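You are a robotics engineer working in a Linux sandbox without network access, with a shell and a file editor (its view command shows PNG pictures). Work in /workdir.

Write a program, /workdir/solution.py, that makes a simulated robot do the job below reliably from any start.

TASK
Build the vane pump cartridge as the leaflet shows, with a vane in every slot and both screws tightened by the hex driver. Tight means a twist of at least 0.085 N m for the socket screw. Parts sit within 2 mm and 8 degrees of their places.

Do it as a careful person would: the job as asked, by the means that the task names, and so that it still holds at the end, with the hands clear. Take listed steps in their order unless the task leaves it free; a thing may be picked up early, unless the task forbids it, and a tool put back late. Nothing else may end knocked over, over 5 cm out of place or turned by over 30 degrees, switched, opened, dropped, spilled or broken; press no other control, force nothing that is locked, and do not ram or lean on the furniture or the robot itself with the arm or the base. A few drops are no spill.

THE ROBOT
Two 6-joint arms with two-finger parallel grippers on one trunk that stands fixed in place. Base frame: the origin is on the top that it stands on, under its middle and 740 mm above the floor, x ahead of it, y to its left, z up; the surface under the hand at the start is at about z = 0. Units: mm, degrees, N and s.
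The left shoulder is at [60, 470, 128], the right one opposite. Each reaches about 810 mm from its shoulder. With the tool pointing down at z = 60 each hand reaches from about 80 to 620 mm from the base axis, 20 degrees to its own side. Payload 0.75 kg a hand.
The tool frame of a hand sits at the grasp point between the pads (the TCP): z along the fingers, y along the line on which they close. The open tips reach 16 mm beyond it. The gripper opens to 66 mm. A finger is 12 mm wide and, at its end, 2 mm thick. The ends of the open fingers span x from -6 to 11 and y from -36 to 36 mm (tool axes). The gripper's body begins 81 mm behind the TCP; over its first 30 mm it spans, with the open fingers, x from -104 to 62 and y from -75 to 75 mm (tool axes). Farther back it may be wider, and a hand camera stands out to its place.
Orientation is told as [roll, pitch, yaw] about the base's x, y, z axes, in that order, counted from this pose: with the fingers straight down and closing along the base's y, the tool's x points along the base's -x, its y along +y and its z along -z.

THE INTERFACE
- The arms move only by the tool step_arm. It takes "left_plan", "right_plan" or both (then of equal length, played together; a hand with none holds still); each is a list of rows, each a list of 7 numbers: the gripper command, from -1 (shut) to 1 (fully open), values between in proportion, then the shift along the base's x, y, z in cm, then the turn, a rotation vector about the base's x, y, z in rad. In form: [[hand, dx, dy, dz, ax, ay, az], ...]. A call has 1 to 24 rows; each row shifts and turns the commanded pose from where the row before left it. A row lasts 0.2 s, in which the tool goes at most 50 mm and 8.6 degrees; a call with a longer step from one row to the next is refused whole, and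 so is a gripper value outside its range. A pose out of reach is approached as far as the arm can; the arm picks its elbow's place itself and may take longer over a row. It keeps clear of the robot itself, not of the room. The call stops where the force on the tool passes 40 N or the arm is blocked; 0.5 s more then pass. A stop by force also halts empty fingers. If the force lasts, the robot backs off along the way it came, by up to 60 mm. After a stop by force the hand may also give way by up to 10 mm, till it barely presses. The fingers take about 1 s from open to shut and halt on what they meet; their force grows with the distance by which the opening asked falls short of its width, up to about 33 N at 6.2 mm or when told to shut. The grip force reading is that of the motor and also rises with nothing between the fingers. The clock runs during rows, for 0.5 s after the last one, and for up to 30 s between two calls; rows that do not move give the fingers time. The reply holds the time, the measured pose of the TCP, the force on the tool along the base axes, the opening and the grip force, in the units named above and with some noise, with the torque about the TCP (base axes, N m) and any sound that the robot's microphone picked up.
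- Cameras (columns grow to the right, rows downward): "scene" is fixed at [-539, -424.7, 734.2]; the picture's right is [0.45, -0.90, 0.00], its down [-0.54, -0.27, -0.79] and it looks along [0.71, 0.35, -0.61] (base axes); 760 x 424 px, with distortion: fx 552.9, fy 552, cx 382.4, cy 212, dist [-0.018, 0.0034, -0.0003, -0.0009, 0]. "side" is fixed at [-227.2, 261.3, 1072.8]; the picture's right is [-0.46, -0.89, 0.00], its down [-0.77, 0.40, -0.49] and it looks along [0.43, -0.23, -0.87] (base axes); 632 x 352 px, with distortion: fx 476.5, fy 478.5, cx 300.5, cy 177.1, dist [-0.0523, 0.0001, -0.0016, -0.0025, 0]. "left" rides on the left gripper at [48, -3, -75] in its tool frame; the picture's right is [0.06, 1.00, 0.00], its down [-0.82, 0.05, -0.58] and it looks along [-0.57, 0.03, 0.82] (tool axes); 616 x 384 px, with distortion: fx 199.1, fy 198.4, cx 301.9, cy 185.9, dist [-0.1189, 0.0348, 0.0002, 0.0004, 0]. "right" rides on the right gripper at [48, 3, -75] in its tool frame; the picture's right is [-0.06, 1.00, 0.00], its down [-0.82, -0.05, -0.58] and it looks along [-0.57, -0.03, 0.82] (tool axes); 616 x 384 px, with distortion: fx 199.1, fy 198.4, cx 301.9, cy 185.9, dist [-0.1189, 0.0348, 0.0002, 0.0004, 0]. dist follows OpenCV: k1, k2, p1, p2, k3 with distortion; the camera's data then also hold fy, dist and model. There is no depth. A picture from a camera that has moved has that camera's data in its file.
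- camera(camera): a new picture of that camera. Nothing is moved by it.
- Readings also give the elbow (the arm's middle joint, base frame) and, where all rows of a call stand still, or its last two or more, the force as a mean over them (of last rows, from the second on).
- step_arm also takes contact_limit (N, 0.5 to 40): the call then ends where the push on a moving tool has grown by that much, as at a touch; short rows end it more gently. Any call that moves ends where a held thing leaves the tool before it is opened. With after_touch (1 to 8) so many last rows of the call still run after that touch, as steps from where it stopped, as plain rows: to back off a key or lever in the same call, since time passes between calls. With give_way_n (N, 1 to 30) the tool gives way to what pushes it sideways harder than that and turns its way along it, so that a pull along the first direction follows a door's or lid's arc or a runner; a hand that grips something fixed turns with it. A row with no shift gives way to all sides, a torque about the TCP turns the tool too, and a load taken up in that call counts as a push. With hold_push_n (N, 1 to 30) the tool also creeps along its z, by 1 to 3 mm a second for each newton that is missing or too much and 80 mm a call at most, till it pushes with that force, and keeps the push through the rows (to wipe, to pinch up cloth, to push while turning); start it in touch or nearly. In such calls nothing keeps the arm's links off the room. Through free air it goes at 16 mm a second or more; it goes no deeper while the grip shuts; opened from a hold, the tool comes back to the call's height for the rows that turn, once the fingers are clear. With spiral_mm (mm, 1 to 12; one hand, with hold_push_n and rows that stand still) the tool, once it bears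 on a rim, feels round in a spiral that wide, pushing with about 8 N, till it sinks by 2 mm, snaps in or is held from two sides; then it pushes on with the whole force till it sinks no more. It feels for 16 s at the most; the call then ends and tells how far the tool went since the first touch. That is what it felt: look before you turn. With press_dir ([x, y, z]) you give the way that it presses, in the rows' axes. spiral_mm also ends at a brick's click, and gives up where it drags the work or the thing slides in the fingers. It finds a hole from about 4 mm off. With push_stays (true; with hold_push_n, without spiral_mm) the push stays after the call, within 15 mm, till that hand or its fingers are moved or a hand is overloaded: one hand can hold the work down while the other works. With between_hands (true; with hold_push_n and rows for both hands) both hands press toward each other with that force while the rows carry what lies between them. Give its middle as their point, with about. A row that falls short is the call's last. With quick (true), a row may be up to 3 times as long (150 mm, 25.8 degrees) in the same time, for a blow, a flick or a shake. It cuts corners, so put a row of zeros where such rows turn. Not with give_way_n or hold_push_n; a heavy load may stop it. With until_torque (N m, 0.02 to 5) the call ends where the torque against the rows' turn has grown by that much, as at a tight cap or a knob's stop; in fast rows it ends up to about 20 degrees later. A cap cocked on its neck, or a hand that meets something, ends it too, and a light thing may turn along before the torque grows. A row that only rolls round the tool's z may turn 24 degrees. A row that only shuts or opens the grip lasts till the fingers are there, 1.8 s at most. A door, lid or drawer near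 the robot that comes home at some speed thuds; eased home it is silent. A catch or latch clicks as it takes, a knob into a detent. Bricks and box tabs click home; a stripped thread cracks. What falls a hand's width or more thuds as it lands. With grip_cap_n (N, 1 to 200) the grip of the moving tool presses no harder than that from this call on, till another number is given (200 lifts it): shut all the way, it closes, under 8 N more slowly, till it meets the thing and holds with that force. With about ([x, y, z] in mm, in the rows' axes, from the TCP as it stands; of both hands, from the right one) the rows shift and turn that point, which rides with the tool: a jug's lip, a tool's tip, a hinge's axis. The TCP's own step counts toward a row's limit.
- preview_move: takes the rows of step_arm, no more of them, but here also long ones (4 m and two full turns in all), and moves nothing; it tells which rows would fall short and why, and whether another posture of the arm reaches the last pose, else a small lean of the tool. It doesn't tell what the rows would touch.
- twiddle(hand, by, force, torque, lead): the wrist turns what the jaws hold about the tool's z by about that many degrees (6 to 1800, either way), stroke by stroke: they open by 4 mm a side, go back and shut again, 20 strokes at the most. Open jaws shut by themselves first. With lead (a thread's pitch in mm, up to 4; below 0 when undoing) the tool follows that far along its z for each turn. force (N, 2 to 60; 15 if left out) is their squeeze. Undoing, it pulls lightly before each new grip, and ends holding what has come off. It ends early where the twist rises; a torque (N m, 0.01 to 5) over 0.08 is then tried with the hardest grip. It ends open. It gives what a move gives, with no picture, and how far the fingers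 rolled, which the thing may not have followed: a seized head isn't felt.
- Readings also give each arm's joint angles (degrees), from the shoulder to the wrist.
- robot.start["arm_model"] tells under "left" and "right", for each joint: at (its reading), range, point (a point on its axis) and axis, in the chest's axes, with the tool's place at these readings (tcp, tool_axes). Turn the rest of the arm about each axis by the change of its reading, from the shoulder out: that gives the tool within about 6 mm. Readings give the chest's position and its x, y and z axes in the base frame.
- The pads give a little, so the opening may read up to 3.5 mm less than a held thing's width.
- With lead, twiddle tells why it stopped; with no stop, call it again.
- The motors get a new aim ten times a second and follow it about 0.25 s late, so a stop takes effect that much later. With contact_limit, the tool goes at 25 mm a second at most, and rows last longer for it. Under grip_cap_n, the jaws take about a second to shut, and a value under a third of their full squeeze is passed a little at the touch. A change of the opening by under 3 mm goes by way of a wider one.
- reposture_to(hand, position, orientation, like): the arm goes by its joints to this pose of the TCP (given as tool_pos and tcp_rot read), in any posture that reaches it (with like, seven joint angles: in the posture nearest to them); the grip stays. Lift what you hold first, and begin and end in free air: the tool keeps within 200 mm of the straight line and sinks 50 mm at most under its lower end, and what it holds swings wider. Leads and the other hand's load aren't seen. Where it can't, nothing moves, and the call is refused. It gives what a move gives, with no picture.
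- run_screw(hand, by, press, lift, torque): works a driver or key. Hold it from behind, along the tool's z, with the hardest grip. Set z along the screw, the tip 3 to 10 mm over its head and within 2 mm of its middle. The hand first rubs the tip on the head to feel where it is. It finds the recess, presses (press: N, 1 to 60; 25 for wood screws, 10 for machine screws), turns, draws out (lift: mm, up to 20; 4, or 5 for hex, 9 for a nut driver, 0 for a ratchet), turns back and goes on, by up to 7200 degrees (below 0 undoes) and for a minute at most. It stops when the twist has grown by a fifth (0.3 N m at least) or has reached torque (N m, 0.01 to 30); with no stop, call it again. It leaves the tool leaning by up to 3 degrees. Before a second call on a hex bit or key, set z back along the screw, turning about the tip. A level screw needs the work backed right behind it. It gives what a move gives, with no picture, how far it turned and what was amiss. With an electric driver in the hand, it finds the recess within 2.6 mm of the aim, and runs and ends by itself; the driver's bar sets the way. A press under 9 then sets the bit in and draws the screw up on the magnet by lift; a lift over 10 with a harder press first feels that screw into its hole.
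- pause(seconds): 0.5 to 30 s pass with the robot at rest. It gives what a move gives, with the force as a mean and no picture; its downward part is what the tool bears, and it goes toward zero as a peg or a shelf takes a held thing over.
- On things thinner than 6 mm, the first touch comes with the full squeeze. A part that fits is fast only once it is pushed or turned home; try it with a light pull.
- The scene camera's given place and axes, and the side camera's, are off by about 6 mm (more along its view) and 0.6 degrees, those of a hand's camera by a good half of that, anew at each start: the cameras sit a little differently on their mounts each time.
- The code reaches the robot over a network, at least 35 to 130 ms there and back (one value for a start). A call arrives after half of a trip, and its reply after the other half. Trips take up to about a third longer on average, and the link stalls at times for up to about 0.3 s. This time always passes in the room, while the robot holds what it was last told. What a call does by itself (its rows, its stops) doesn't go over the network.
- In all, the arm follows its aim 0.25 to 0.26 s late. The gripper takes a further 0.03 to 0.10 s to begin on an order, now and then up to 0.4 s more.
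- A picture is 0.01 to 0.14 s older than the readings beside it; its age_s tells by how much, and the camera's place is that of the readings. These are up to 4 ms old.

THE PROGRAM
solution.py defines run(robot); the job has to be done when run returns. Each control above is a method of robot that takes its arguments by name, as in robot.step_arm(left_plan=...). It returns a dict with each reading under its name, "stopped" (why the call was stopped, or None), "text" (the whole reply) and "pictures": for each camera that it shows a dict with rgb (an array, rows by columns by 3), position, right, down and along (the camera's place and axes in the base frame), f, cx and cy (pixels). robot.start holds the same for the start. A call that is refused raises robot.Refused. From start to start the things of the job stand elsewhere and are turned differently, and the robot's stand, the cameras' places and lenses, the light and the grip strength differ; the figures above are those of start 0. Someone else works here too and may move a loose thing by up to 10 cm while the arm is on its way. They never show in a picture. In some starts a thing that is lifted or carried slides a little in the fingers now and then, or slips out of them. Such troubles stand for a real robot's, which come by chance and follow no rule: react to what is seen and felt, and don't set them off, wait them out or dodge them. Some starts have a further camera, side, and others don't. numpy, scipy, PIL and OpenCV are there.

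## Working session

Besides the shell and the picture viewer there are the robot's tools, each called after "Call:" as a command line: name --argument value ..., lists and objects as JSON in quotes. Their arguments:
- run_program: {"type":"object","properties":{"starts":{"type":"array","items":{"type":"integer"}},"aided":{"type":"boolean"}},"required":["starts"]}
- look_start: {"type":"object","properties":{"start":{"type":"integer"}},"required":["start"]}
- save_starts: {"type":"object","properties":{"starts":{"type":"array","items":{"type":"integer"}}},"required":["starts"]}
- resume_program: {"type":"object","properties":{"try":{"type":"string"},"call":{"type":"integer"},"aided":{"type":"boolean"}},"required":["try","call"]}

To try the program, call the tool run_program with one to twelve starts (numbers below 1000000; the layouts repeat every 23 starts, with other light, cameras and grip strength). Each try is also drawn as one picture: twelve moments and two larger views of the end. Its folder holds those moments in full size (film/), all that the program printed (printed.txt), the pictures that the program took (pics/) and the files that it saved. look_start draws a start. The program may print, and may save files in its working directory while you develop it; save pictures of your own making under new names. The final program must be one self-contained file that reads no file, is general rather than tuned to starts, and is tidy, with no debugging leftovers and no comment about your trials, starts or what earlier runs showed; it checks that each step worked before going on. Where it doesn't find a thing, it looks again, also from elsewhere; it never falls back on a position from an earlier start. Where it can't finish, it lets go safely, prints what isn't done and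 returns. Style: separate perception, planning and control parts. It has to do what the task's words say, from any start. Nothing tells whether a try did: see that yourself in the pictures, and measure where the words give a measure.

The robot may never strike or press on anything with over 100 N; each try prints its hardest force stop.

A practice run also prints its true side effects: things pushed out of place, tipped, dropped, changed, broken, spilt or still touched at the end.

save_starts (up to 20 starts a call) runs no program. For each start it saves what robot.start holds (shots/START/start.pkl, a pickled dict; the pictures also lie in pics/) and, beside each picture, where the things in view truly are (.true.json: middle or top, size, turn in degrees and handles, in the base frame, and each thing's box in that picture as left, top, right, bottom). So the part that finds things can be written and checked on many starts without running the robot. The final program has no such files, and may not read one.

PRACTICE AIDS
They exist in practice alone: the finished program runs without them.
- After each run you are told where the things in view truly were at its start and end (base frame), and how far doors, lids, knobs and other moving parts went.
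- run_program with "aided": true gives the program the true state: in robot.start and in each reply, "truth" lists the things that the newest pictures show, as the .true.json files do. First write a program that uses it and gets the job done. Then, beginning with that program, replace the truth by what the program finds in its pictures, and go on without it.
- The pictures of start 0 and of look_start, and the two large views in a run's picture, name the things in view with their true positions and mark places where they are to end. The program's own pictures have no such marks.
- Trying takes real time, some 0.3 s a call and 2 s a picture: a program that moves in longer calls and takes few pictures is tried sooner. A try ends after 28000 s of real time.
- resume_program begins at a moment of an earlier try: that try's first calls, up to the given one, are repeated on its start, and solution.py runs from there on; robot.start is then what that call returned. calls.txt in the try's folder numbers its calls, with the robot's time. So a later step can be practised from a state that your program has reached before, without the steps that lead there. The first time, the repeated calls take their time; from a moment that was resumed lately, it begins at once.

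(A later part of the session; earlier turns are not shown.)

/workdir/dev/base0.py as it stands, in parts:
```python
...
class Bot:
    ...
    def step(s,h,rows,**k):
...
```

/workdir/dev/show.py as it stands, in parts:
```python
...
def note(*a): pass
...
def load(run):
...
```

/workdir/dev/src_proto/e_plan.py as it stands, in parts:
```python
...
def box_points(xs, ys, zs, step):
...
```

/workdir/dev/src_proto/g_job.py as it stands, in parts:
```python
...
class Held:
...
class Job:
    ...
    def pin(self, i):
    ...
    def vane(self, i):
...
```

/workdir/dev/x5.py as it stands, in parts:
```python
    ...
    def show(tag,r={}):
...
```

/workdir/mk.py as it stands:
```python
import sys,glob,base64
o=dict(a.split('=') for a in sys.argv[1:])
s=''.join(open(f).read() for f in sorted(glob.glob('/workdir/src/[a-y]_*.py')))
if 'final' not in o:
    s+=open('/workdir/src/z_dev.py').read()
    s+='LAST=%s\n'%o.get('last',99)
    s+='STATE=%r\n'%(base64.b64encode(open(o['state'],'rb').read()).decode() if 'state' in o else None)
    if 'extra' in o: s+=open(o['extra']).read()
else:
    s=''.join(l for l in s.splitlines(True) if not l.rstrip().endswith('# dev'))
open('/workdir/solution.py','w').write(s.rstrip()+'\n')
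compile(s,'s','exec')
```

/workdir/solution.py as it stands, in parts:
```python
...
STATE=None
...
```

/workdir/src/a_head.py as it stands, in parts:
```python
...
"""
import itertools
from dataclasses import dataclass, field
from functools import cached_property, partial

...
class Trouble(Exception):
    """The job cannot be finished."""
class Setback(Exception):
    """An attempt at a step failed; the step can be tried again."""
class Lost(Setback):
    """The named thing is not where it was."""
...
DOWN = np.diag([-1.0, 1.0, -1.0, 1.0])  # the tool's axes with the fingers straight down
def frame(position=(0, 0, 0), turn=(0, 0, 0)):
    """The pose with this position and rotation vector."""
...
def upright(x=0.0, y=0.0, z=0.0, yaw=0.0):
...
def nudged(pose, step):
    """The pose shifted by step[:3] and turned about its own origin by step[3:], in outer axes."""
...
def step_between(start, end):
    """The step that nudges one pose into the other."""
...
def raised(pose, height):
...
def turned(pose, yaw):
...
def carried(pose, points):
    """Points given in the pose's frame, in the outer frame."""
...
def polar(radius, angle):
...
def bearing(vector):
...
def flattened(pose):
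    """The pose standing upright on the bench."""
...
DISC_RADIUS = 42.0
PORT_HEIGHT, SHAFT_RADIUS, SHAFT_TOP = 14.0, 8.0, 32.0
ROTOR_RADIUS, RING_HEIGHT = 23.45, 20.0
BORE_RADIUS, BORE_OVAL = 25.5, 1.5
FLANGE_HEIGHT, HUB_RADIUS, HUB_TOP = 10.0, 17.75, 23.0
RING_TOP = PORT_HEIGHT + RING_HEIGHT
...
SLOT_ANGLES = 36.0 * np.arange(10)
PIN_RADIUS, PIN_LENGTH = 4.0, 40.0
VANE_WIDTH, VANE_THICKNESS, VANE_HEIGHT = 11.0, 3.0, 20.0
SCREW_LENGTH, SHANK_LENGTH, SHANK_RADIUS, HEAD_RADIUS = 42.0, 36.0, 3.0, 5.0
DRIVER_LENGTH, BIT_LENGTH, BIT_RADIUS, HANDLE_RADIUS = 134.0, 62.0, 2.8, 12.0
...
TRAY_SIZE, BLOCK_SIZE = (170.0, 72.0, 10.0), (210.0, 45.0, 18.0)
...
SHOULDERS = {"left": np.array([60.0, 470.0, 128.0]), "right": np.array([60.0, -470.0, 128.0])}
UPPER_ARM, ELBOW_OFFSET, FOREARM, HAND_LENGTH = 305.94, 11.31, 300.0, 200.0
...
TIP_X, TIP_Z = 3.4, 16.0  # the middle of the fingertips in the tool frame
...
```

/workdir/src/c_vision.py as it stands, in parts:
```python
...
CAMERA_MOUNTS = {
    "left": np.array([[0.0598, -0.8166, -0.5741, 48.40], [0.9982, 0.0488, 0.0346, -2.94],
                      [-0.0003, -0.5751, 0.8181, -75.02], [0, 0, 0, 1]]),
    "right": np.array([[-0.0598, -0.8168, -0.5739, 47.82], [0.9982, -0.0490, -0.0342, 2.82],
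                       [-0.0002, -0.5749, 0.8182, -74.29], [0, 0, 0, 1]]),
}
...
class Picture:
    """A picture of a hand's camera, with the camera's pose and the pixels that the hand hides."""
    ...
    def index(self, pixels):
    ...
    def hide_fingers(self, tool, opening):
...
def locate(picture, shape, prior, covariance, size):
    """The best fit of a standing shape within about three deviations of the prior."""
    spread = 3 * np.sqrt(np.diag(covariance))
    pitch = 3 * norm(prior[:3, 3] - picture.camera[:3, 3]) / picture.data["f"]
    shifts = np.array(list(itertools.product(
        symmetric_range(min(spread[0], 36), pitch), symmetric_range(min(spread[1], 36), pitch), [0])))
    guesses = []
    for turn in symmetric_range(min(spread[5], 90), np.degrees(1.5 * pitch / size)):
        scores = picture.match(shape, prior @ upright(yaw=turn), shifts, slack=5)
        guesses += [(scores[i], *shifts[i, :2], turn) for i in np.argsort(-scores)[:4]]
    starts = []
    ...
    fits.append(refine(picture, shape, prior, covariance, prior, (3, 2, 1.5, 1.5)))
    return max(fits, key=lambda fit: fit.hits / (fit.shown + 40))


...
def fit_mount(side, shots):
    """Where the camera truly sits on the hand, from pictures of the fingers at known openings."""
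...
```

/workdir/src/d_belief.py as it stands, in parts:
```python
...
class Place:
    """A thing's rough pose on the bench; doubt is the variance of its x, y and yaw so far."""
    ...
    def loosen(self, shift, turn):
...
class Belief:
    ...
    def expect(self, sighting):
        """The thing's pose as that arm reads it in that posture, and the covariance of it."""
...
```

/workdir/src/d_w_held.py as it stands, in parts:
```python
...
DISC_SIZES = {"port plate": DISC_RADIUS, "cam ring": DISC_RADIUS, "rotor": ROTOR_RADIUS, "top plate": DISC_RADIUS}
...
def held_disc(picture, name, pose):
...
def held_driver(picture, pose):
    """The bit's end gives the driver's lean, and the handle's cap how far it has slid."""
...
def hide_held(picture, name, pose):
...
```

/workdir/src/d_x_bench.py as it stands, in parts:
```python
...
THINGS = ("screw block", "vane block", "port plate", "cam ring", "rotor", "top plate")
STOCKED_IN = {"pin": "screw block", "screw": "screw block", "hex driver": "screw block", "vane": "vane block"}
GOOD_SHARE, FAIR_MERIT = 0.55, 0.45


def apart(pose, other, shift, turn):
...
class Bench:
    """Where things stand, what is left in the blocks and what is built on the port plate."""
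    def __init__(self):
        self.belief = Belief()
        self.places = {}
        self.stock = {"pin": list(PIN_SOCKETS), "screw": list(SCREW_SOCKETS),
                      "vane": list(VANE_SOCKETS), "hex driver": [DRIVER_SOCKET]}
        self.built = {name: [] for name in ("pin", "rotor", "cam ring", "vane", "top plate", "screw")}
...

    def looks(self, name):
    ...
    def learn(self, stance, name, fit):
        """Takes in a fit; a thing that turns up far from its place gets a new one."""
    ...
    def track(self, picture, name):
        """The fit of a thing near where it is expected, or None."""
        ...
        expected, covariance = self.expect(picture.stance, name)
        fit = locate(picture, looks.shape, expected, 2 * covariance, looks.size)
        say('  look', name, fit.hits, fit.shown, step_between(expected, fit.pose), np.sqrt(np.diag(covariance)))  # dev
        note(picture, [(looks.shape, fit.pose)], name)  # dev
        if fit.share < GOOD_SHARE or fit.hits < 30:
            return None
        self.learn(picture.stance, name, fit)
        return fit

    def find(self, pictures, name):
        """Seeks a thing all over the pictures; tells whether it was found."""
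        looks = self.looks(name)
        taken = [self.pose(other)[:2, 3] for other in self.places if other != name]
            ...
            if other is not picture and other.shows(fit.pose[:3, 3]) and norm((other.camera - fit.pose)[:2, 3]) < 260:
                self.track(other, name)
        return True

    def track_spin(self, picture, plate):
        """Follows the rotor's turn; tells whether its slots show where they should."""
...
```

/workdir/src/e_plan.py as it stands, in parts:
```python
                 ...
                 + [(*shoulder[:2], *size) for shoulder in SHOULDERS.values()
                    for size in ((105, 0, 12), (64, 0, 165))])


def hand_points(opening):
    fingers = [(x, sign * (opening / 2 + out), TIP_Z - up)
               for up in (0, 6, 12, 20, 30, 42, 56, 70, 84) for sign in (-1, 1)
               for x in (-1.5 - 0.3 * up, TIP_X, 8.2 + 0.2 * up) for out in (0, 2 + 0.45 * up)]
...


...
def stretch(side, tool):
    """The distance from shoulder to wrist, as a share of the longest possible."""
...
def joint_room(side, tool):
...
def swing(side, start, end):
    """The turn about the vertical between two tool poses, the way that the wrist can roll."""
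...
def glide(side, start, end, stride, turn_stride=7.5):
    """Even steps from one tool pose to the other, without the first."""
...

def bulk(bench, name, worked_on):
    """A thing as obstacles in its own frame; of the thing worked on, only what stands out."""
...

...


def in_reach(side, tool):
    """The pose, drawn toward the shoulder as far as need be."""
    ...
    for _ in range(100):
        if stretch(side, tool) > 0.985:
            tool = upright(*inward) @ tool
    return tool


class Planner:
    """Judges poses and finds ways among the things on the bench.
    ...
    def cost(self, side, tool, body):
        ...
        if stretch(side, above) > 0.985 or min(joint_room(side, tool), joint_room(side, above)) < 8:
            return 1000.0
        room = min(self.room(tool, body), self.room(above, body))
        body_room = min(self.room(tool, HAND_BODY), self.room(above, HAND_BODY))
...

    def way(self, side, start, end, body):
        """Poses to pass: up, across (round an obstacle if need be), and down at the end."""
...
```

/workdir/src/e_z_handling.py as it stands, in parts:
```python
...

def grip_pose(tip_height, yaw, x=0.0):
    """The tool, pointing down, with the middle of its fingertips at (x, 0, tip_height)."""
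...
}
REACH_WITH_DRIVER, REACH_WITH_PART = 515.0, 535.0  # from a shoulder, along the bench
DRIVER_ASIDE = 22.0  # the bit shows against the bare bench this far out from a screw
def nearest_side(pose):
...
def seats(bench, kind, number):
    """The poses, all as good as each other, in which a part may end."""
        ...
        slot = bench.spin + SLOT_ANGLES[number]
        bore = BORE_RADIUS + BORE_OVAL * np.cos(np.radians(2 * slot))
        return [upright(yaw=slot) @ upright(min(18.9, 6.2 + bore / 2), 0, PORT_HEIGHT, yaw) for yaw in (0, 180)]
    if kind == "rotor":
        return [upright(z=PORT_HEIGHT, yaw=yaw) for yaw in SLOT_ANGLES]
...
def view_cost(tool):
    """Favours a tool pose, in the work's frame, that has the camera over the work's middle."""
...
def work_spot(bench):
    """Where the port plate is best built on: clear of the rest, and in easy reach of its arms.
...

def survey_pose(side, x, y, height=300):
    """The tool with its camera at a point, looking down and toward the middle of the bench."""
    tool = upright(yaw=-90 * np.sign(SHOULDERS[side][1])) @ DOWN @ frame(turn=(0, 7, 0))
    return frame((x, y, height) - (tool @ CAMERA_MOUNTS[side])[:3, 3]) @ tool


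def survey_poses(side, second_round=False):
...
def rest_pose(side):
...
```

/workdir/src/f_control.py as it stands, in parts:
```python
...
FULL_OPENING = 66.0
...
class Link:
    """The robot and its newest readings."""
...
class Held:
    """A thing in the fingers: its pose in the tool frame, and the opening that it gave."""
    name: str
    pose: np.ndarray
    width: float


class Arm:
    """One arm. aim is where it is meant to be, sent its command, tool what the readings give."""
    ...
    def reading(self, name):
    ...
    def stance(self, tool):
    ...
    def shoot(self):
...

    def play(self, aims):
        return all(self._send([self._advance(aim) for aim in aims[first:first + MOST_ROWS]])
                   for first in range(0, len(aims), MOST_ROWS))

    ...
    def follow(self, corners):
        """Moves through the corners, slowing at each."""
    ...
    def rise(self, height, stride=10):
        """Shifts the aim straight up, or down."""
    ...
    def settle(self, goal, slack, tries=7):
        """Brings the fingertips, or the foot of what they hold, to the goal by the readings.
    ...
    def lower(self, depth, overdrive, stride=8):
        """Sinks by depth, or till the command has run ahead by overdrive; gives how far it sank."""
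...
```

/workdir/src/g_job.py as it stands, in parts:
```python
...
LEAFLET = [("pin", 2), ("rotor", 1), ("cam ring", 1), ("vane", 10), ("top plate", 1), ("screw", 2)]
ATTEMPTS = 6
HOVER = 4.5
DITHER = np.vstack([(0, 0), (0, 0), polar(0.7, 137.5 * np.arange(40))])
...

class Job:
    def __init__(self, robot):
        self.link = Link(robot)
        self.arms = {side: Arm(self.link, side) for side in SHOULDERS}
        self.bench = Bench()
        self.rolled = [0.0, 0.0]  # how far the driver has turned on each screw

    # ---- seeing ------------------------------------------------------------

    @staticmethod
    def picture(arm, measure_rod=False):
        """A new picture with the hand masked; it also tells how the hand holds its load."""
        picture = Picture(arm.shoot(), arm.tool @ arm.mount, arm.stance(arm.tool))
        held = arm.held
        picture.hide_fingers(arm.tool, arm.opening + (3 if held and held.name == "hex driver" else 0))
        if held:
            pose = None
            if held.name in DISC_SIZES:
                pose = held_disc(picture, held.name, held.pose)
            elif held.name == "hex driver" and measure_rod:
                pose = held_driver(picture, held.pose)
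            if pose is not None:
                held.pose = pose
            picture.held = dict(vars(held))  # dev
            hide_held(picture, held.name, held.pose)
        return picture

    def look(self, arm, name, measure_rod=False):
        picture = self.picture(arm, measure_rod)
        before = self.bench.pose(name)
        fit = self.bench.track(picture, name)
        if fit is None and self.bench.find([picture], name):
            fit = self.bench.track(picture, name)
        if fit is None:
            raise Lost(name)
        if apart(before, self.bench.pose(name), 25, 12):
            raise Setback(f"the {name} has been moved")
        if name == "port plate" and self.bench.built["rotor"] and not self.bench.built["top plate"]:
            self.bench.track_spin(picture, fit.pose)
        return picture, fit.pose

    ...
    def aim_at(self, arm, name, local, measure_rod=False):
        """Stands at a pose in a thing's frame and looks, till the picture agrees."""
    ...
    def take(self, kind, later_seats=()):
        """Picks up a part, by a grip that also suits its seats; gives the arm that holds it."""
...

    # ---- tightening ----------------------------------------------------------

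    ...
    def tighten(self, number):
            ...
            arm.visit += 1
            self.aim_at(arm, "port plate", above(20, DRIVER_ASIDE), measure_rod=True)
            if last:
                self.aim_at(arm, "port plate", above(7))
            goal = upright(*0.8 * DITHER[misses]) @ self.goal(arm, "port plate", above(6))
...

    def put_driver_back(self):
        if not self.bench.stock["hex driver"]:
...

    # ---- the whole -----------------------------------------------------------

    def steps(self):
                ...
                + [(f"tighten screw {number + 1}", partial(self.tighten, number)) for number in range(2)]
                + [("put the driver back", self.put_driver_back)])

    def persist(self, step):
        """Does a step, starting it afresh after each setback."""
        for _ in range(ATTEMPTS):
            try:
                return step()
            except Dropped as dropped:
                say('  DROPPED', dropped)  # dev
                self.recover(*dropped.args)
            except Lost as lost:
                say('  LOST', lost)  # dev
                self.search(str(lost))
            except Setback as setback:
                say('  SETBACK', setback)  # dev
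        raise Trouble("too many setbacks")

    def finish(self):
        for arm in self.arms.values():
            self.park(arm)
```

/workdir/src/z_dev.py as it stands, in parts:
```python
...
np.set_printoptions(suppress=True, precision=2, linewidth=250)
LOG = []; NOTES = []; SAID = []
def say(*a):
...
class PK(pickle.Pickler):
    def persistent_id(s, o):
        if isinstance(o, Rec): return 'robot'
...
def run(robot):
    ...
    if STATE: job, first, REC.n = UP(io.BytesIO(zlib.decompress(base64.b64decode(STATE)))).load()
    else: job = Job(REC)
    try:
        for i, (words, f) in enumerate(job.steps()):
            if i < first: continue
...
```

View /workdir/v/a.png

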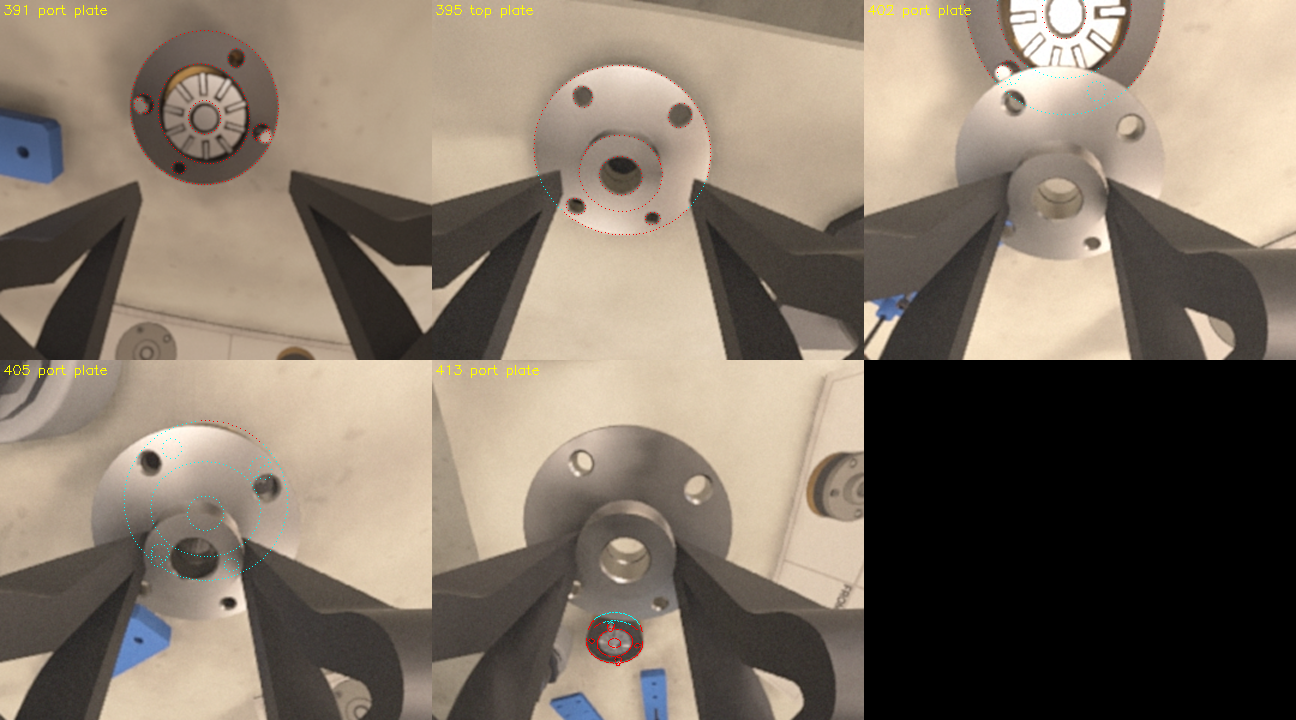

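```bash
cd /workdir && cp -r src dev/src_023 && cat > dev/ed.py <<'E'
def sub(f,*pairs):
    p='/workdir/src/'+f;s=open(p).read()
    for a,b in zip(pairs[::2],pairs[1::2]):
        assert s.count(a)==1,(s.count(a),a)
        s=s.replace(a,b)
    open(p,'w').write(s)
def between(f,a,b,new):
    p='/workdir/src/'+f;s=open(p).read();assert s.count(a)==1,(s.count(a),a)
    i=s.index(a);j=s.index(b,i+1) if b else len(s)
    open(p,'w').write(s[:i]+new+s[j:])
E
cat > /tmp/e1.py <<'E'
exec(open('/workdir/dev/ed.py').read())
sub('c_vision.py','''    return max(fits, key=lambda fit: fit.hits / (fit.shown + 40))
''','''
    def merit(fit):
        strayed = step_between(prior, fit.pose)
        return fit.hits / (fit.shown + 40) - min(0.1, 0.005 * strayed @ np.linalg.solve(covariance, strayed))

    return max(fits, key=merit)
''')
between('d_x_bench.py','        fit = locate(picture, looks.shape, expected, 2 * covariance','        self.learn(picture.stance, name, fit)\n        return fit','''        fit = locate(picture, looks.shape, expected, 2 * covariance, looks.size)
        if fit.share < GOOD_SHARE + 0.1:
            pushed = locate(picture, looks.shape, expected, covariance + PUSHED, looks.size)
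            say('  wide', pushed.hits, pushed.shown, step_between(expected, pushed.pose))  # dev
            if pushed.share > GOOD_SHARE and pushed.hits > 1.2 * fit.hits + 10:
                fit = pushed
        say('  look', name, fit.hits, fit.shown, step_between(expected, fit.pose), np.sqrt(np.diag(covariance)))  # dev
        note(picture, [(looks.shape, fit.pose)], name)  # dev
        if fit.share < FAIR_SHARE or fit.hits < 30:
            return None
''')
sub('d_x_bench.py','GOOD_SHARE, FAIR_MERIT = 0.55, 0.45\n','''GOOD_SHARE, FAIR_SHARE, FAIR_MERIT = 0.55, 0.47, 0.45
PUSHED = np.diag([8.0, 8.0, 0, 0, 0, 8.0]) ** 2  # the covariance of a thing that has had a push
''','''        self.places = {}
''','''        self.places = {}
        self.homes = {}  # where each thing was last found by a search
''','''                self.track(other, name)
''','''                self.track(other, name)
        self.homes[name] = self.pose(name)
''')
sub('e_plan.py','for size in ((105, 0, 12), (64, 0, 165))','for size in ((100, 0, 140), (88, 140, 190))')
sub('f_control.py','''    """A thing in the fingers: its pose in the tool frame, and the opening that it gave."""
    name: str
    pose: np.ndarray
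    width: float
''','''    """A thing in the fingers: its pose in the tool frame, the opening that it gave, and
    where it was taken from (its socket, or its pose on the bench)."""
    name: str
    pose: np.ndarray
    width: float
    origin: np.ndarray
''','''    def play(self, aims):
        return all(''','''    def play(self, aims):
        aims = [aim for a, b in zip([self.aim] + aims, aims) for aim in eased(self.side, a, b)]
        return all(''')
sub('e_plan.py','''def bulk(bench''','''def eased(side, start, end):
    """A step, cut finer where the arm is nearly straight and its elbow would have to hurry."""
    near, far = sorted(stretch(side, tool) for tool in (start, end))
    count = int((far - near) * (UPPER_ARM + FOREARM) / max(6.0, 75 * (1 - far ** 2))) + 1
    return [nudged(start, step_between(start, end) * part / count) for part in range(1, count)] + [end]


def bulk(bench''')
between('e_z_handling.py','def grip_pose','REACH_WITH_DRIVER, REACH_WITH_PART','''ALL_ROUND = range(0, 360, 30)
LEAN = 15.0  # a leaning hand reaches things that stand close to its shoulder


def grip_poses(tip_height, yaws, x=0.0, lean=0.0):
    """Poses of the tool, pointing down, with the middle of its fingertips at (x, 0, tip_height)."""
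    return [upright(x, 0, tip_height, yaw) @ DOWN @ frame(turn=(0, lean, 0)) @ frame((-TIP_X, 0, -TIP_Z))
            for yaw in yaws]


def bore_radius(angle):
    return BORE_RADIUS + BORE_OVAL * np.cos(np.radians(2 * angle))


def wall_grips(angles, lean=0.0):
    return [upright(yaw=angle) @ grip for angle in angles
            for grip in grip_poses(5 + lean / 10, (90, 270), (DISC_RADIUS + bore_radius(angle)) / 2, lean)]


@dataclass
class Handling:
    """How a part is taken and fitted."""
    grips: list  # poses of the tool in the part's frame
    spare_grips: list
    widths: tuple  # the range in which the opening reads with the part in the fingers
    opening: float  # of the fingers as they come down round the part and as they let go
    height: float
    drawn: float  # how deep it stands in its block
    mouth: float  # how high above its seat it first meets the cartridge
    plunge: float  # how far it is led on from there
    overdrive: float  # how far the command may run ahead of the tool on that way


HANDLING = {
    "port plate": Handling(grip_poses(17, ALL_ROUND), grip_poses(18, ALL_ROUND, lean=LEAN),
                           (12, 18), 34, SHAFT_TOP, drawn=0, mouth=0, plunge=0, overdrive=9),
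    "pin": Handling(grip_poses(26, ALL_ROUND), [],
                    (5, 9), 22, PIN_LENGTH, drawn=14, mouth=10, plunge=10, overdrive=6),
    "rotor": Handling(grip_poses(8, SLOT_ANGLES + 18), grip_poses(8, SLOT_ANGLES + 18, lean=LEAN),
                      (42, 49), 60, RING_HEIGHT, drawn=0, mouth=18, plunge=18, overdrive=8),
    "cam ring": Handling(wall_grips((45, 225)), wall_grips((0, 90, 135, 180, 270, 315)) + wall_grips((45, 225), LEAN),
                         (12, 21), 30, RING_HEIGHT, drawn=0, mouth=30, plunge=13, overdrive=6),
    "vane": Handling(grip_poses(12, (0, 180)), [],
                     (0.8, 4), 14, VANE_HEIGHT, drawn=6, mouth=20, plunge=10, overdrive=4),
    "top plate": Handling(grip_poses(13, ALL_ROUND), grip_poses(14, ALL_ROUND, lean=LEAN),
                          (32, 39), 52, HUB_TOP, drawn=0, mouth=10, plunge=10, overdrive=7),
    "screw": Handling(grip_poses(33, range(0, 360, 15)), [],
                      (7, 11), 22, SCREW_LENGTH, drawn=14, mouth=30, plunge=29, overdrive=5),
    "hex driver": Handling([grip @ frame((TIP_X, 0, 0)) for grip in grip_poses(84, range(15, 360, 30))], [],
                           (19, 26), 44, DRIVER_LENGTH, drawn=30, mouth=0, plunge=0, overdrive=4),
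}
''')
sub('e_z_handling.py','''        bore = BORE_RADIUS + BORE_OVAL * np.cos(np.radians(2 * slot))
        return [upright(yaw=slot) @ upright(min(18.9, 6.2 + bore / 2), 0, PORT_HEIGHT, yaw) for yaw in (0, 180)]
''','''        radius = min(18.9, 6.2 + bore_radius(slot) / 2)
        return [upright(yaw=slot) @ upright(radius, 0, PORT_HEIGHT, yaw) for yaw in (0, 180)]
''','''    return frame((x, y, height) - (tool @ CAMERA_MOUNTS[side])[:3, 3]) @ tool
''','''    return in_reach(side, frame((x, y, height) - (tool @ CAMERA_MOUNTS[side])[:3, 3]) @ tool, 0.95)
''','''def survey_pose(side''','''def shifted(tool, back, aside):
    """The tool pose moved level: back, away from its camera, and aside, along its y."""
    return upright(*polar(back, bearing(tool[:, 1]) - 90) + polar(aside, bearing(tool[:, 1]))) @ tool


def vane_cost(planner, side, pose):
    """How awkward it is to take a vane that stands at this pose."""
    handling = HANDLING["vane"]
    return min(planner.cost(side, pose @ grip, hand_points(handling.opening)) for grip in handling.grips)


def tray_spot(bench):
    """The nearest free place for the vane block at which all of its vanes are easy to take."""
    pose, planner = bench.pose("vane block"), Planner(bench, "vane block")
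    side, (length, width, height) = nearest_side(pose), TRAY_SIZE
    outline = box_points((-length / 2, length / 2), (-width / 2, width / 2), (0, height), 12)
    least_room = min(8.0, planner.room(pose, outline))
    low, high = min(pose[0, 3], 60), max(pose[0, 3], 230)

    def cost(shift):
        spot = upright(*shift) @ pose
        room = min(planner.room(upright(*share * shift) @ pose, outline) for share in (0.3, 0.6, 1))
        if room < least_room or not low <= spot[0, 3] <= high:
            return np.inf
        worst = max(vane_cost(planner, side, spot @ socket) for socket in bench.stock["vane"])
        return worst + 0.6 * norm(shift) + 8 * shift.any()

    shifts = [np.zeros(2)] + [polar(way, angle) for way in range(20, 101, 10) for angle in range(0, 360, 20)]
    return upright(*min(shifts, key=cost)) @ pose


def survey_pose(side''')
sub('e_plan.py','def in_reach(side, tool):','def in_reach(side, tool, most=0.985):','''        if stretch(side, tool) > 0.985:
            tool = upright(*inward) @ tool
''','''        if stretch(side, tool) > most:
            tool = upright(*inward) @ tool
''')
E
python3 /tmp/e1.py; cat dev/x7.py | head -30; sed -n 1,12p runs/023_start4/said.txt | cut -c1-150
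```

```text
def EXTRA(job):
    arm=job.arms['right'];out=[]
    arm.follow([upright(250,-300,200)@DOWN])
    def pv(poses,op=30):
        rows=[];cur=arm.sent
        for p in poses:
            s=step_between(cur,p);s[3:]=(0,0,swing('right',cur,p));rows.append(np.r_[2*op/66-1,s[:3]/10,np.radians(s[3:])].tolist());cur=nudged(cur,s)
        r=REC.r.preview_move(right_plan=rows);return {k:v for k,v in r.items() if k not in('truth','pictures')}
    for b in (90,50,130):
      for rel in range(0,360,30):
        for z in (26,70,110) if b==90 else (26,70):
            P=[upright(*(SHOULDERS['right'][:2]+polar(r,b)),z,b+rel)@DOWN for r in (260,90)]
            if joint_room('right',P[0])>3: out.append(('sh',b,rel,z,P,pv(P)))
    for b in (-90,-45,0):
      for rel in range(0,360,30):
        for z in (26,70):
            P=[upright(*polar(r,b),z,b+rel)@DOWN for r in (170,30)]
            if joint_room('right',P[0])>3 and joint_room('right',P[1])>3: out.append(('po',b,rel,z,P,pv(P)))
    print(out[0][-1],out[3][-1]);print(pv([upright(250,-250,100)@DOWN]))
    pickle.dump(out,open('pv.pkl','wb'))
   0 == step 0 find the cameras' places t 0.0
  12 == step 1 find the parts t 14.8
  29   find screw block 0.8 (299, 322, array([ 198.8 , -161.24,   -9.23]), -81.3780333749)
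  29   look screw block 276 306 [-2.61  0.41 -1.93 -0.35  0.17 -0.15] [5.57 4.54 4.56 0.74 0.59 0.52]
  29   look screw block 225 291 [ -6.98 -20.41  -4.78  -0.9   -2.06   3.53] [18.64 14.68  9.15  2.07  2.13  2.91]
  29   look screw block 217 258 [ 9.65 13.97 -0.42  0.1  -0.03  0.32] [5.63 6.26 2.73 0.74 0.66 0.4 ]
  29   look screw block 212 262 [ 6.18  0.26  1.87 -0.27 -0.42 -0.09] [4.72 3.82 2.29 0.65 0.54 0.43]
  29   find vane block 0.69 (166, 181, array([  70.23, -218.18,   -5.33]), 116.88284615284981)
  29   look vane block 187 226 [-0.12 -0.1  -0.64  0.01 -0.07  0.05] [0.38 0.55 0.85 0.32 0.35 0.27]
  29   find port plate 0.77 (270, 303, array([111.6 ,  26.75,  -4.92]), -14.195901513415366)
  29   look port plate 248 303 [11.71 -0.07 -2.45 -0.01  0.09 -0.59] [8.34 6.04 3.35 0.63 0.54 1.68]
  29   look port plate 245 285 [-0.95  4.56  2.82  0.5   0.19  0.55] [3.97 2.14 1.34 0.33 0.37 0.74]
```

```bash
cd /workdir && cat > /tmp/e2.py <<'E'
exec(open('/workdir/dev/ed.py').read())
sub('e_z_handling.py','''def tray_spot(bench):
    """The nearest free place for the vane block at which all of its vanes are easy to take."""''','''def tray_spot(bench, urge):
    """The nearest free place for the vane block at which all of its vanes are easy to take.

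    urge counts against its present place.
    """''','''        return worst + 0.6 * norm(shift) + 8 * shift.any()
''','''        return worst + (6 + 0.4 * norm(shift) if shift.any() else urge)
''')
between('g_job.py','class Job:','    # ---- tightening','''class Job:
    def __init__(self, robot):
        self.link = Link(robot)
        self.arms = {side: Arm(self.link, side) for side in SHOULDERS}
        self.bench = Bench()
        self.missing = []  # things to look for before going on
        self.balked = Counter()  # failed tries at the step in hand, by grip
        self.rolled = [0.0, 0.0]  # how far the driver has turned on each screw

    # ---- seeing ------------------------------------------------------------

    @staticmethod
    def picture(arm, measure_rod=False):
        """A new picture with the hand masked; it also tells how the hand holds its load."""
        picture = Picture(arm.shoot(), arm.tool @ arm.mount, arm.stance(arm.tool))
        held = arm.held
        picture.hide_fingers(arm.tool, arm.opening + (3 if held and held.name == "hex driver" else 0))
        if held:
            pose = None
            if held.name in DISC_SIZES:
                pose = held_disc(picture, held.name, held.pose)
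            elif held.name == "hex driver" and measure_rod:
                pose = held_driver(picture, held.pose)
            if pose is not None:
                held.pose = pose
            picture.held = dict(vars(held))  # dev
            hide_held(picture, held.name, held.pose)
        return picture

    def look(self, arm, name, measure_rod=False):
        """Gives a new picture and the thing's pose in it, or None where it does not show."""
        picture = self.picture(arm, measure_rod)
        before = self.bench.pose(name)
        fit = self.bench.track(picture, name)
        if fit is None:
            return None
        if apart(before, self.bench.pose(name), 25, 12):
            raise Setback(f"the {name} has been moved")
        if name == "port plate" and self.bench.built["rotor"] and not self.bench.built["top plate"]:
            self.bench.track_spin(picture, fit.pose)
        return picture, fit.pose

    def sight(self, arm, name, views, wanted=1, measure_rod=False):
        """Looks at a thing from views, given in its frame, till it has shown in enough of them."""
        self.bench.places[name].loosen(0.7, 0.7)
        planner, sights = Planner(self.bench, name), []
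        for view in sorted(views, key=lambda view: planner.is_tight(arm.side, self.bench.pose(name) @ view, arm.body)):
            for _ in range(3):
                arm.settle(self.goal(arm, name, view), 2.5, 3)
                seen = self.look(arm, name, measure_rod)
                miss = step_between(arm.tool, self.goal(arm, name, view))
                if not seen or (norm(miss[:3]) < 6 and norm(miss[3:]) < 3):
                    break
            sights += [seen] if seen else []
            if len(sights) == wanted:
                break
        if not sights:
            raise Lost(name)
        return sights[-1]

    def view_from(self, arm, pose):
        self.travel(arm, pose)
        if not arm.held and arm.opening < FULL_OPENING - 2:
            arm.grip(FULL_OPENING)
        return self.picture(arm)

    def calibrate(self):
        """Finds where each camera sits on its hand."""
        for arm in self.arms.values():
            arm.follow([in_reach(arm.side, raised(arm.aim, max(0, 225 - arm.aim[2, 3]))), survey_poses(arm.side)[0]])
        for arm in self.arms.values():
            for pose in survey_poses(arm.side):
                self.travel(arm, pose)
                shots = []
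                for opening in (FULL_OPENING, 20):
                    arm.grip(opening)
                    shots.append((arm.shoot(), arm.opening))
                mount = fit_mount(arm.side, shots)
                if mount is not None:
                    arm.mount = mount
                    break
            else:
                raise Trouble(f"the {arm.side} camera does not show its fingers")

    def survey(self, names=THINGS):
        """Looks over the whole bench for things, and again from elsewhere for those not found."""
        for second_round in (False, True):
            pictures = [self.view_from(arm, pose) for arm in self.arms.values()
                        for pose in survey_poses(arm.side, second_round)]
            names = [name for name in names if not self.bench.find(pictures, name)]
            if not names:
                return
        raise Trouble(f"the {names[0]} is nowhere to be seen")

    def search(self, name):
        """Looks for a thing from above its last place, then all over the bench."""
        pose = self.bench.pose(name)
        arm = self.holder() or self.arms[nearest_side(pose)]
        outward = polar(90, bearing(SHOULDERS[arm.side] - pose[:3, 3]))
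        views = survey_poses(arm.side) + survey_poses(arm.side, True)
        for view in sorted(views, key=lambda view: norm((view - pose)[:2, 3] - outward))[:2]:
            if self.bench.find([self.view_from(arm, view)], name):
                return
        self.survey([name])

    # ---- moving ------------------------------------------------------------

    def holder(self):
        return next((arm for arm in self.arms.values() if arm.held), None)

    def park(self, arm):
        if abs(arm.tool[1, 3]) < 320 or arm.tool[2, 3] < 190:
            self.move(arm, rest_pose(arm.side))

    def move(self, arm, goal):
        sag = 7 if arm.stance(goal).load else 0
        arm.follow([raised(pose, sag) for pose in Planner(self.bench).way(arm.side, arm.tool, goal, arm.body)])

    def travel(self, arm, goal):
        """Moves an arm, once the other one is out of its way."""
        for other in self.arms.values():
            if other is not arm:
                self.park(other)
        self.move(arm, goal)

    def goal(self, arm, name, local):
        """What the arm must read to stand at a pose that is given in a thing's frame."""
        tool = self.bench.places[name].pose @ local
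        for _ in range(2):
            tool = self.bench.expect(arm.stance(tool), name)[0] @ local
        return tool

    def costs(self, arm, name, options, opening):
        """How awkward each tool pose, given in a thing's frame, is for the arm."""
        planner, body, pose = Planner(self.bench, name), hand_points(opening), self.bench.pose(name)
        return np.array([planner.cost(arm.side, pose @ local, body)
                         + 0.01 * abs(swing(arm.side, arm.tool, pose @ local))
                         + (view_cost(local) if name == "port plate" else 0) for local in options])

    # ---- taking and putting --------------------------------------------------

    def choose_grip(self, kind, socket, later_seats=()):
        """The handiest arm and grip for taking a part, and for fitting it in one of its seats."""
        handling, source = HANDLING[kind], STOCKED_IN.get(kind, kind)
        grips, options = handling.grips + handling.spare_grips, []
        for arm in self.arms.values():
            costs = self.costs(arm, source, [socket @ grip for grip in grips], handling.opening)
            costs += 25 * (arm.side != nearest_side(self.bench.pose(source)))
            costs[len(handling.grips):] += 12
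            for number, (cost, grip) in enumerate(zip(costs, grips)):
                if later_seats and kind in DISC_SIZES and cost < NO_WAY:
                    cost += self.costs(arm, "port plate", [raised(seat, handling.mouth - handling.plunge) @ grip
                                                           for seat in later_seats], handling.opening).min()
                options.append((cost + 15 * self.balked[kind, arm.side, number], arm.side, number))
        cost, side, number = min(options)
        say(' TAKE', kind, side, number, round(cost))  # dev
        if cost >= NO_WAY:
            raise Trouble(f"the {kind} is out of reach")
        self.balked[kind, side, number] += 1
        return self.arms[side], grips[number]

    def grasp(self, kind, socket, later_seats=()):
        """Shuts the fingers of a hand on a part; gives that arm."""
        handling, source = HANDLING[kind], STOCKED_IN.get(kind, kind)
        arm, grip = self.choose_grip(kind, socket, later_seats)
        clear = handling.height - carried(grip, (TIP_X, 0, TIP_Z))[2]
        view = raised(socket @ grip, clear + 10)
        arm.asked_opening = max(handling.opening, 50)
        self.travel(arm, self.goal(arm, source, raised(view, 14)))
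        self.sight(arm, source, [view])
        arm.asked_opening = handling.opening
        lined_up = arm.settle(self.goal(arm, source, raised(view, -6)), 1.0, 4)
        goal = self.goal(arm, source, socket @ grip)
        if lined_up or not apart(arm.tool, self.goal(arm, source, raised(view, -6)), 3, 3):
            arm.settle(goal, 0.6)
        if norm(step_between(arm.tool, goal)[:3]) < 3.5:
            arm.grip(0)
        say('  gripped', arm.opening, arm.reading('grip_force'), step_between(goal, arm.tool))  # dev
        self.bench.places[source].loosen(1.5, 1.5)
        if arm.asked_opening or not handling.widths[0] < arm.opening < handling.widths[1]:
            arm.grip(handling.opening)
            arm.rise(clear + 20)
            raise Setback(f"the fingers missed the {kind}")
        slip = step_between(inv(grip), inv(arm.tool) @ goal @ inv(grip)) * (1, 0, 1, 0, 1, 0)
        arm.held = Held(kind, nudged(inv(grip), slip), arm.opening,
                        socket if kind in STOCKED_IN else self.bench.pose(kind))
        self.balked.clear()
        return arm

    def take(self, kind, later_seats=()):
        """Picks up a part, unless a hand holds it already; gives the arm that holds it."""
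        if self.holder():
            return self.holder()
        if kind in STOCKED_IN:
            arm = self.grasp(kind, self.bench.stock[kind][0])
            self.bench.stock[kind].pop(0)
        else:
            arm = self.grasp(kind, np.eye(4), later_seats)
            del self.bench.places[kind]
        arm.rise(HANDLING[kind].drawn + 20, 6)
        return arm

    @staticmethod
    def let_go(arm):
        handling = HANDLING[arm.held.name]
        arm.grip(min(handling.opening, arm.opening + 10))
        arm.rise(handling.height - carried(handling.grips[0], (0, 0, TIP_Z))[2] + 32)
        arm.grip(FULL_OPENING)

    def insert(self, arm, target, options):
        """Leads the held part into the handiest of its seats and lets go; gives that seat."""
        kind, handling = arm.held.name, HANDLING[arm.held.name]
        mouth, plunge = ((handling.mouth, handling.plunge) if target == "port plate"
                         else (handling.drawn, handling.drawn - 1))
        costs = self.costs(arm, target, [raised(seat, mouth - plunge) @ inv(arm.held.pose) for seat in options],
                           handling.opening)
        say(' INSERT', kind, round(costs.min()))  # dev
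        if costs.min() >= NO_WAY:
            raise Trouble(f"the place for the {kind} is out of reach")
        seat = options[costs.argmin()]

        def above(height, back=0.0, aside=0.0):
            return shifted(raised(seat, mouth + height) @ inv(arm.held.pose), back, aside)

        self.travel(arm, self.goal(arm, target, above(26)))
        for shift in DITHER[:6]:
            if kind in COVERS:
                self.sight(arm, target, [above(20, *way) for way in ((30, 70), (30, -70), (60, 0))], wanted=2)
                arm.settle(self.goal(arm, target, above(16)), 2.5, 3)
            else:
                if kind == "hex driver":
                    self.sight(arm, target, [above(20, 20)], measure_rod=True)
                self.sight(arm, target, [above(10), above(20, 40)])
            goal = upright(*shift) @ self.goal(arm, target, above(HOVER))
            goal = upright(*BIAS.pop(kind, (0, 0))) @ goal  # dev
            arm.settle(goal, 0.45)
            way = arm.tool[2, 3] - goal[2, 3] + HOVER + plunge
            hover = arm.aim
            if arm.lower(way, handling.overdrive) > way - 3 and self.hangs_level(arm):
                self.let_go(arm)
                self.bench.places[target].loosen(1.5, 2)
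                return seat
            say('  MISSED', kind)  # dev
            note(self.picture(arm), [], 'missed')  # dev
            arm.rise(hover[2, 3] + 16 - arm.aim[2, 3])
            self.bench.places[target].loosen(1.5, 2)
        raise Setback(f"the {kind} does not go in")

    def hangs_level(self, arm):
        """Tells that a disc has not tipped in the fingers, as it does when it lands on a pin."""
        if arm.held.name not in COVERS:
            return True
        before = arm.held.pose
        self.picture(arm)
        change = step_between(before, arm.held.pose)
        return before is not arm.held.pose and norm(change[3:5]) < 4 and abs(change[2]) < 3

    def set_down(self, arm, spot):
        """Stands the held disc on the bench."""
        kind, grip = arm.held.name, inv(arm.held.pose)
        self.travel(arm, raised(spot, 30) @ grip)
        self.bench.places[kind] = Place(spot, np.square([6.0, 6.0, 4.0]))
        arm.settle(self.goal(arm, kind, raised(grip, 20)), 2.5, 3)
        arm.lower(45, HANDLING[kind].overdrive)
        self.let_go(arm)
        self.sight(arm, kind, [raised(grip, 45)])

    def put_back(self):
        """Returns what a hand holds to where it was taken from."""
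        arm = self.holder()
        if arm and arm.held.name in DISC_SIZES:
            self.set_down(arm, arm.held.origin)
        elif arm:
            kind, socket = arm.held.name, arm.held.origin
            turns = (0, 180) if kind == "vane" else ALL_ROUND
            self.insert(arm, STOCKED_IN[kind], [socket @ upright(yaw=turn) for turn in turns])
            self.bench.stock[kind].insert(0, socket)

    def place_plate(self):
        """Stands the port plate where both arms can work on it."""
        self.put_back()
        spot = work_spot(self.bench)
        say(' spot', self.bench.pose('port plate')[:2, 3], spot[:2, 3])  # dev
        if apart(spot, self.bench.pose("port plate"), 1, 1):
            arm = self.take("port plate")
            planner, grip = Planner(self.bench), inv(arm.held.pose)
            self.set_down(arm, min((spot, turned(spot, 180)),
                                   key=lambda pose: planner.cost(arm.side, pose @ grip, arm.body)
                                   + 0.1 * abs(swing(arm.side, arm.tool, pose @ grip))))

    def slide_tray(self, spot):
        """Slides the vane block to a spot by one of its vanes."""
        pose, planner = self.bench.pose("vane block"), Planner(self.bench, "vane block")
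        say(' SLIDE', step_between(pose, spot))  # dev
        arm = self.grasp("vane", min(self.bench.stock["vane"], key=lambda socket: sum(
            vane_cost(planner, nearest_side(pose), end @ socket) for end in (pose, spot)) + 0.05 * abs(socket[0, 3])))
        local = arm.held.origin @ inv(arm.held.pose)
        start = self.goal(arm, "vane block", local)
        self.bench.places["vane block"] = Place(spot, np.square([6.0, 6.0, 4.0]))
        end = nudged(arm.aim, step_between(start, self.goal(arm, "vane block", local)))
        arm.play(glide(arm.side, raised(arm.aim, -2), raised(end, -2), 4))
        self.let_go(arm)
        self.sight(arm, "vane block", [raised(local, 40)])

    def ready_tray(self):
        """Brings the vane block where a hand has room over it, and home again with its last vane."""
        home, pose, stock = self.bench.homes["vane block"], self.bench.pose("vane block"), self.bench.stock["vane"]
        planner, side = Planner(self.bench, "vane block"), nearest_side(pose)
        stock.sort(key=lambda socket: -vane_cost(planner, side, home @ socket))
        urge = 15 * max(0, sum(self.balked.values()) - 1)
        if len(stock) == 1 and apart(home, pose, 30, 20):
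            self.slide_tray(home)
        elif vane_cost(planner, side, pose @ stock[0]) + urge > 14:
            spot = tray_spot(self.bench, urge)
            if apart(spot, pose, 1, 1):
                self.slide_tray(spot)

    def fit_part(self, kind, number):
        if len(self.bench.built[kind]) <= number:
            if kind == "vane" and not self.holder():
                self.ready_tray()
            options = seats(self.bench, kind, number)
            arm = self.take(kind, options)
            self.bench.built[kind].append(self.insert(arm, "port plate", options))
        arm = min(self.arms.values(), key=lambda arm: norm((arm.tool - self.bench.pose("port plate"))[:3, 3]))
        self.sight(arm, "port plate", inspection_views(self.bench, arm.tool))

''')
sub('g_job.py','self.aim_at(arm, "port plate", above(20, DRIVER_ASIDE), measure_rod=True)','self.sight(arm, "port plate", [above(20, DRIVER_ASIDE)], measure_rod=True)',
'self.aim_at(arm, "port plate", above(7))','self.sight(arm, "port plate", [above(7)])','self.put_driver_back)]','self.put_back)]',
'ATTEMPTS = 6\n','COVERS = ("cam ring", "top plate")  # these hide the cartridge from the hand that fits them\nATTEMPTS = 8\n')
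between('g_job.py','    def put_driver_back','    # ---- the whole','')
between('g_job.py','    def persist','    def finish','''    def persist(self, step):
        """Does a step, starting it afresh after each setback."""
        for _ in range(ATTEMPTS):
            try:
                while self.missing:
                    self.search(self.missing[0])
                    self.missing.pop(0)
                return step()
            except Dropped as dropped:
                say('  DROPPED', dropped)  # dev
                kind, pose = dropped.args
                if kind not in DISC_SIZES:
                    for arm in self.arms.values(): arm.opening < 30 and (arm.rise(max(0, 110 - arm.tool[2, 3])), arm.grip(66), note(self.picture(arm), [], 'dropped'))  # dev
                    if kind in self.bench.built: self.bench.built[kind].append(seats(self.bench, kind, len(self.bench.built[kind]))[0]); return  # dev
                    raise Trouble(f"the {kind} was dropped")
                self.bench.places[kind] = Place(flattened(pose), np.square([15.0, 15.0, 6.0]))
                self.missing.append(kind)
            except Lost as lost:
                say('  LOST', lost)  # dev
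                self.missing.append(str(lost))
            except Setback as setback:
                say('  SETBACK', setback)  # dev
        raise Trouble("too many setbacks")

''')
sub('a_head.py','import itertools\n','import itertools\nfrom collections import Counter\n')
sub('e_plan.py','            return 1000.0\n','            return NO_WAY\n','''

def hand_points''','''NO_WAY = 1000.0  # the cost of a pose that is out of reach


def hand_points''','''    def way(self, side''','''    def is_tight(self, side, tool, body):
        return stretch(side, raised(tool, 20)) > 0.975 or joint_room(side, tool) < 4 or self.room(tool, body) < 10

    def way(self, side''')
sub('e_z_handling.py','''def vane_cost(''','''def inspection_views(bench, tool):
    """Tool poses, in the port plate's frame, that show the whole cartridge between the fingers."""
    yaw = bearing((inv(bench.pose("port plate")) @ tool)[:, 1]) - 90
    above = grip_poses(RING_TOP + HUB_TOP + 18, [yaw])[0]
    return [shifted(above, back, aside) for back, aside in ((10, 0), (20, 30), (20, -30))]


def vane_cost(''')
sub('z_dev.py','LOG = []; NOTES','BIAS = {}; LOG = []; NOTES','''    else: job = Job(REC)
''','''    else: job = Job(REC)
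    if STATE: job.__dict__ = {**vars(Job(REC)), **vars(job)}; job.bench.__dict__ = {**vars(Bench()), **vars(job.bench)}; job.bench.homes = {n: job.bench.pose(n) for n in job.bench.places} | job.bench.homes
''')
E
python3 /tmp/e2.py; sed -n 8,20p src/e_plan.py; python3 mk.py state=runs/023_start4/state17.bin
```

```text
                       box_points((36, 64), (-16, 16), (-100, -66), 18),
                       box_points((-40, 40), (-40, 40), (-240, -130), 30)])
STAND = np.array([(0, 0, 52, 0, 45), (0, 0, 42, 45, 95)]
                 + [(-0.4 * (z - 70), 0, 26, z, z + 30) for z in range(95, 520, 30)]
                 + [(*shoulder[:2], *size) for shoulder in SHOULDERS.values()
                    for size in ((100, 0, 140), (88, 140, 190))])
NO_WAY = 1000.0  # the cost of a pose that is out of reach


def hand_points(opening):
    fingers = [(x, sign * (opening / 2 + out), TIP_Z - up)
               for up in (0, 6, 12, 20, 30, 42, 56, 70, 84) for sign in (-1, 1)
               for x in (-1.5 - 0.3 * up, TIP_X, 8.2 + 0.2 * up) for out in (0, 2 + 0.45 * up)]
```

Call:
resume_program --try "023_start4" --call 391 --aided true

```text
start 4: the program ran to its end; ended at 1748 s after 880 calls; force stops 0; side effects: wv driver is still touched; picture: runs/025_start4/film.png
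truly, at the start (base frame, mm): port plate middle [116.0, 28.0, 16.0], turned -19.0 degrees; cam ring middle [270.0, 189.0, 10.0], turned -176.0 degrees; slotted rotor middle [120.0, 275.0, 10.0], turned -79.0 degrees; top plate middle [-5.0, 235.0, 12.0], turned -87.0 degrees; vane middle [5.0, -159.0, 14.0], turned 23.0 degrees; vane middle [18.0, -191.0, 14.0], turned 23.0 degrees; vane middle [31.0, -222.0, 14.0], turned 23.0 degrees; vane middle [44.0, -253.0, 14.0], turned 23.0 degrees; vane middle [57.0, -285.0, 14.0], turned 23.0 degrees; vane middle [43.0, -143.0, 14.0], turned 23.0 degrees; vane middle [57.0, -175.0, 14.0], turned 23.0 degrees; vane middle [70.0, -206.0, 14.0], turned 23.0 degrees; vane middle [83.0, -237.0, 14.0], turned 23.0 degrees; vane middle [96.0, -269.0, 14.0], turned 23.0 degrees; locating pin middle [187.0, -86.0, 24.0], turned -83.0 degrees; locating pin middle [192.0, -123.0, 24.0], turned -83.0 degrees
truly, at the end (base frame, mm): port plate middle [121.0, 24.0, 16.0], turned 59.0 degrees; cam ring middle [121.0, 24.0, 24.0], turned 59.0 degrees; slotted rotor middle [121.0, 24.0, 24.0], turned -78.0 degrees; top plate middle [121.0, 23.0, 46.0], turned -121.0 degrees; locating pin middle [113.0, 57.0, 24.0], turned 1.0 degrees; locating pin middle [129.0, -9.0, 24.0], turned 140.0 degrees; socket screw middle [87.0, 24.0, 29.0], turned 163.0 degrees; socket screw middle [155.0, 23.0, 30.0], turned 18.0 degrees; hex driver middle [157.0, 27.0, 135.0], turned -17.0 degrees; screw block middle [197.0, -172.0, 17.0], turned -83.0 degrees; leaflet middle [445.0, 155.0, 133.0], turned -88.0 degrees; vane block middle [52.0, -222.0, 5.0], turned -68.0 degrees
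FAILED 21 tighten screw 2 1271 Trouble('the screw does not get tight')
real 1424 cpu 19
```

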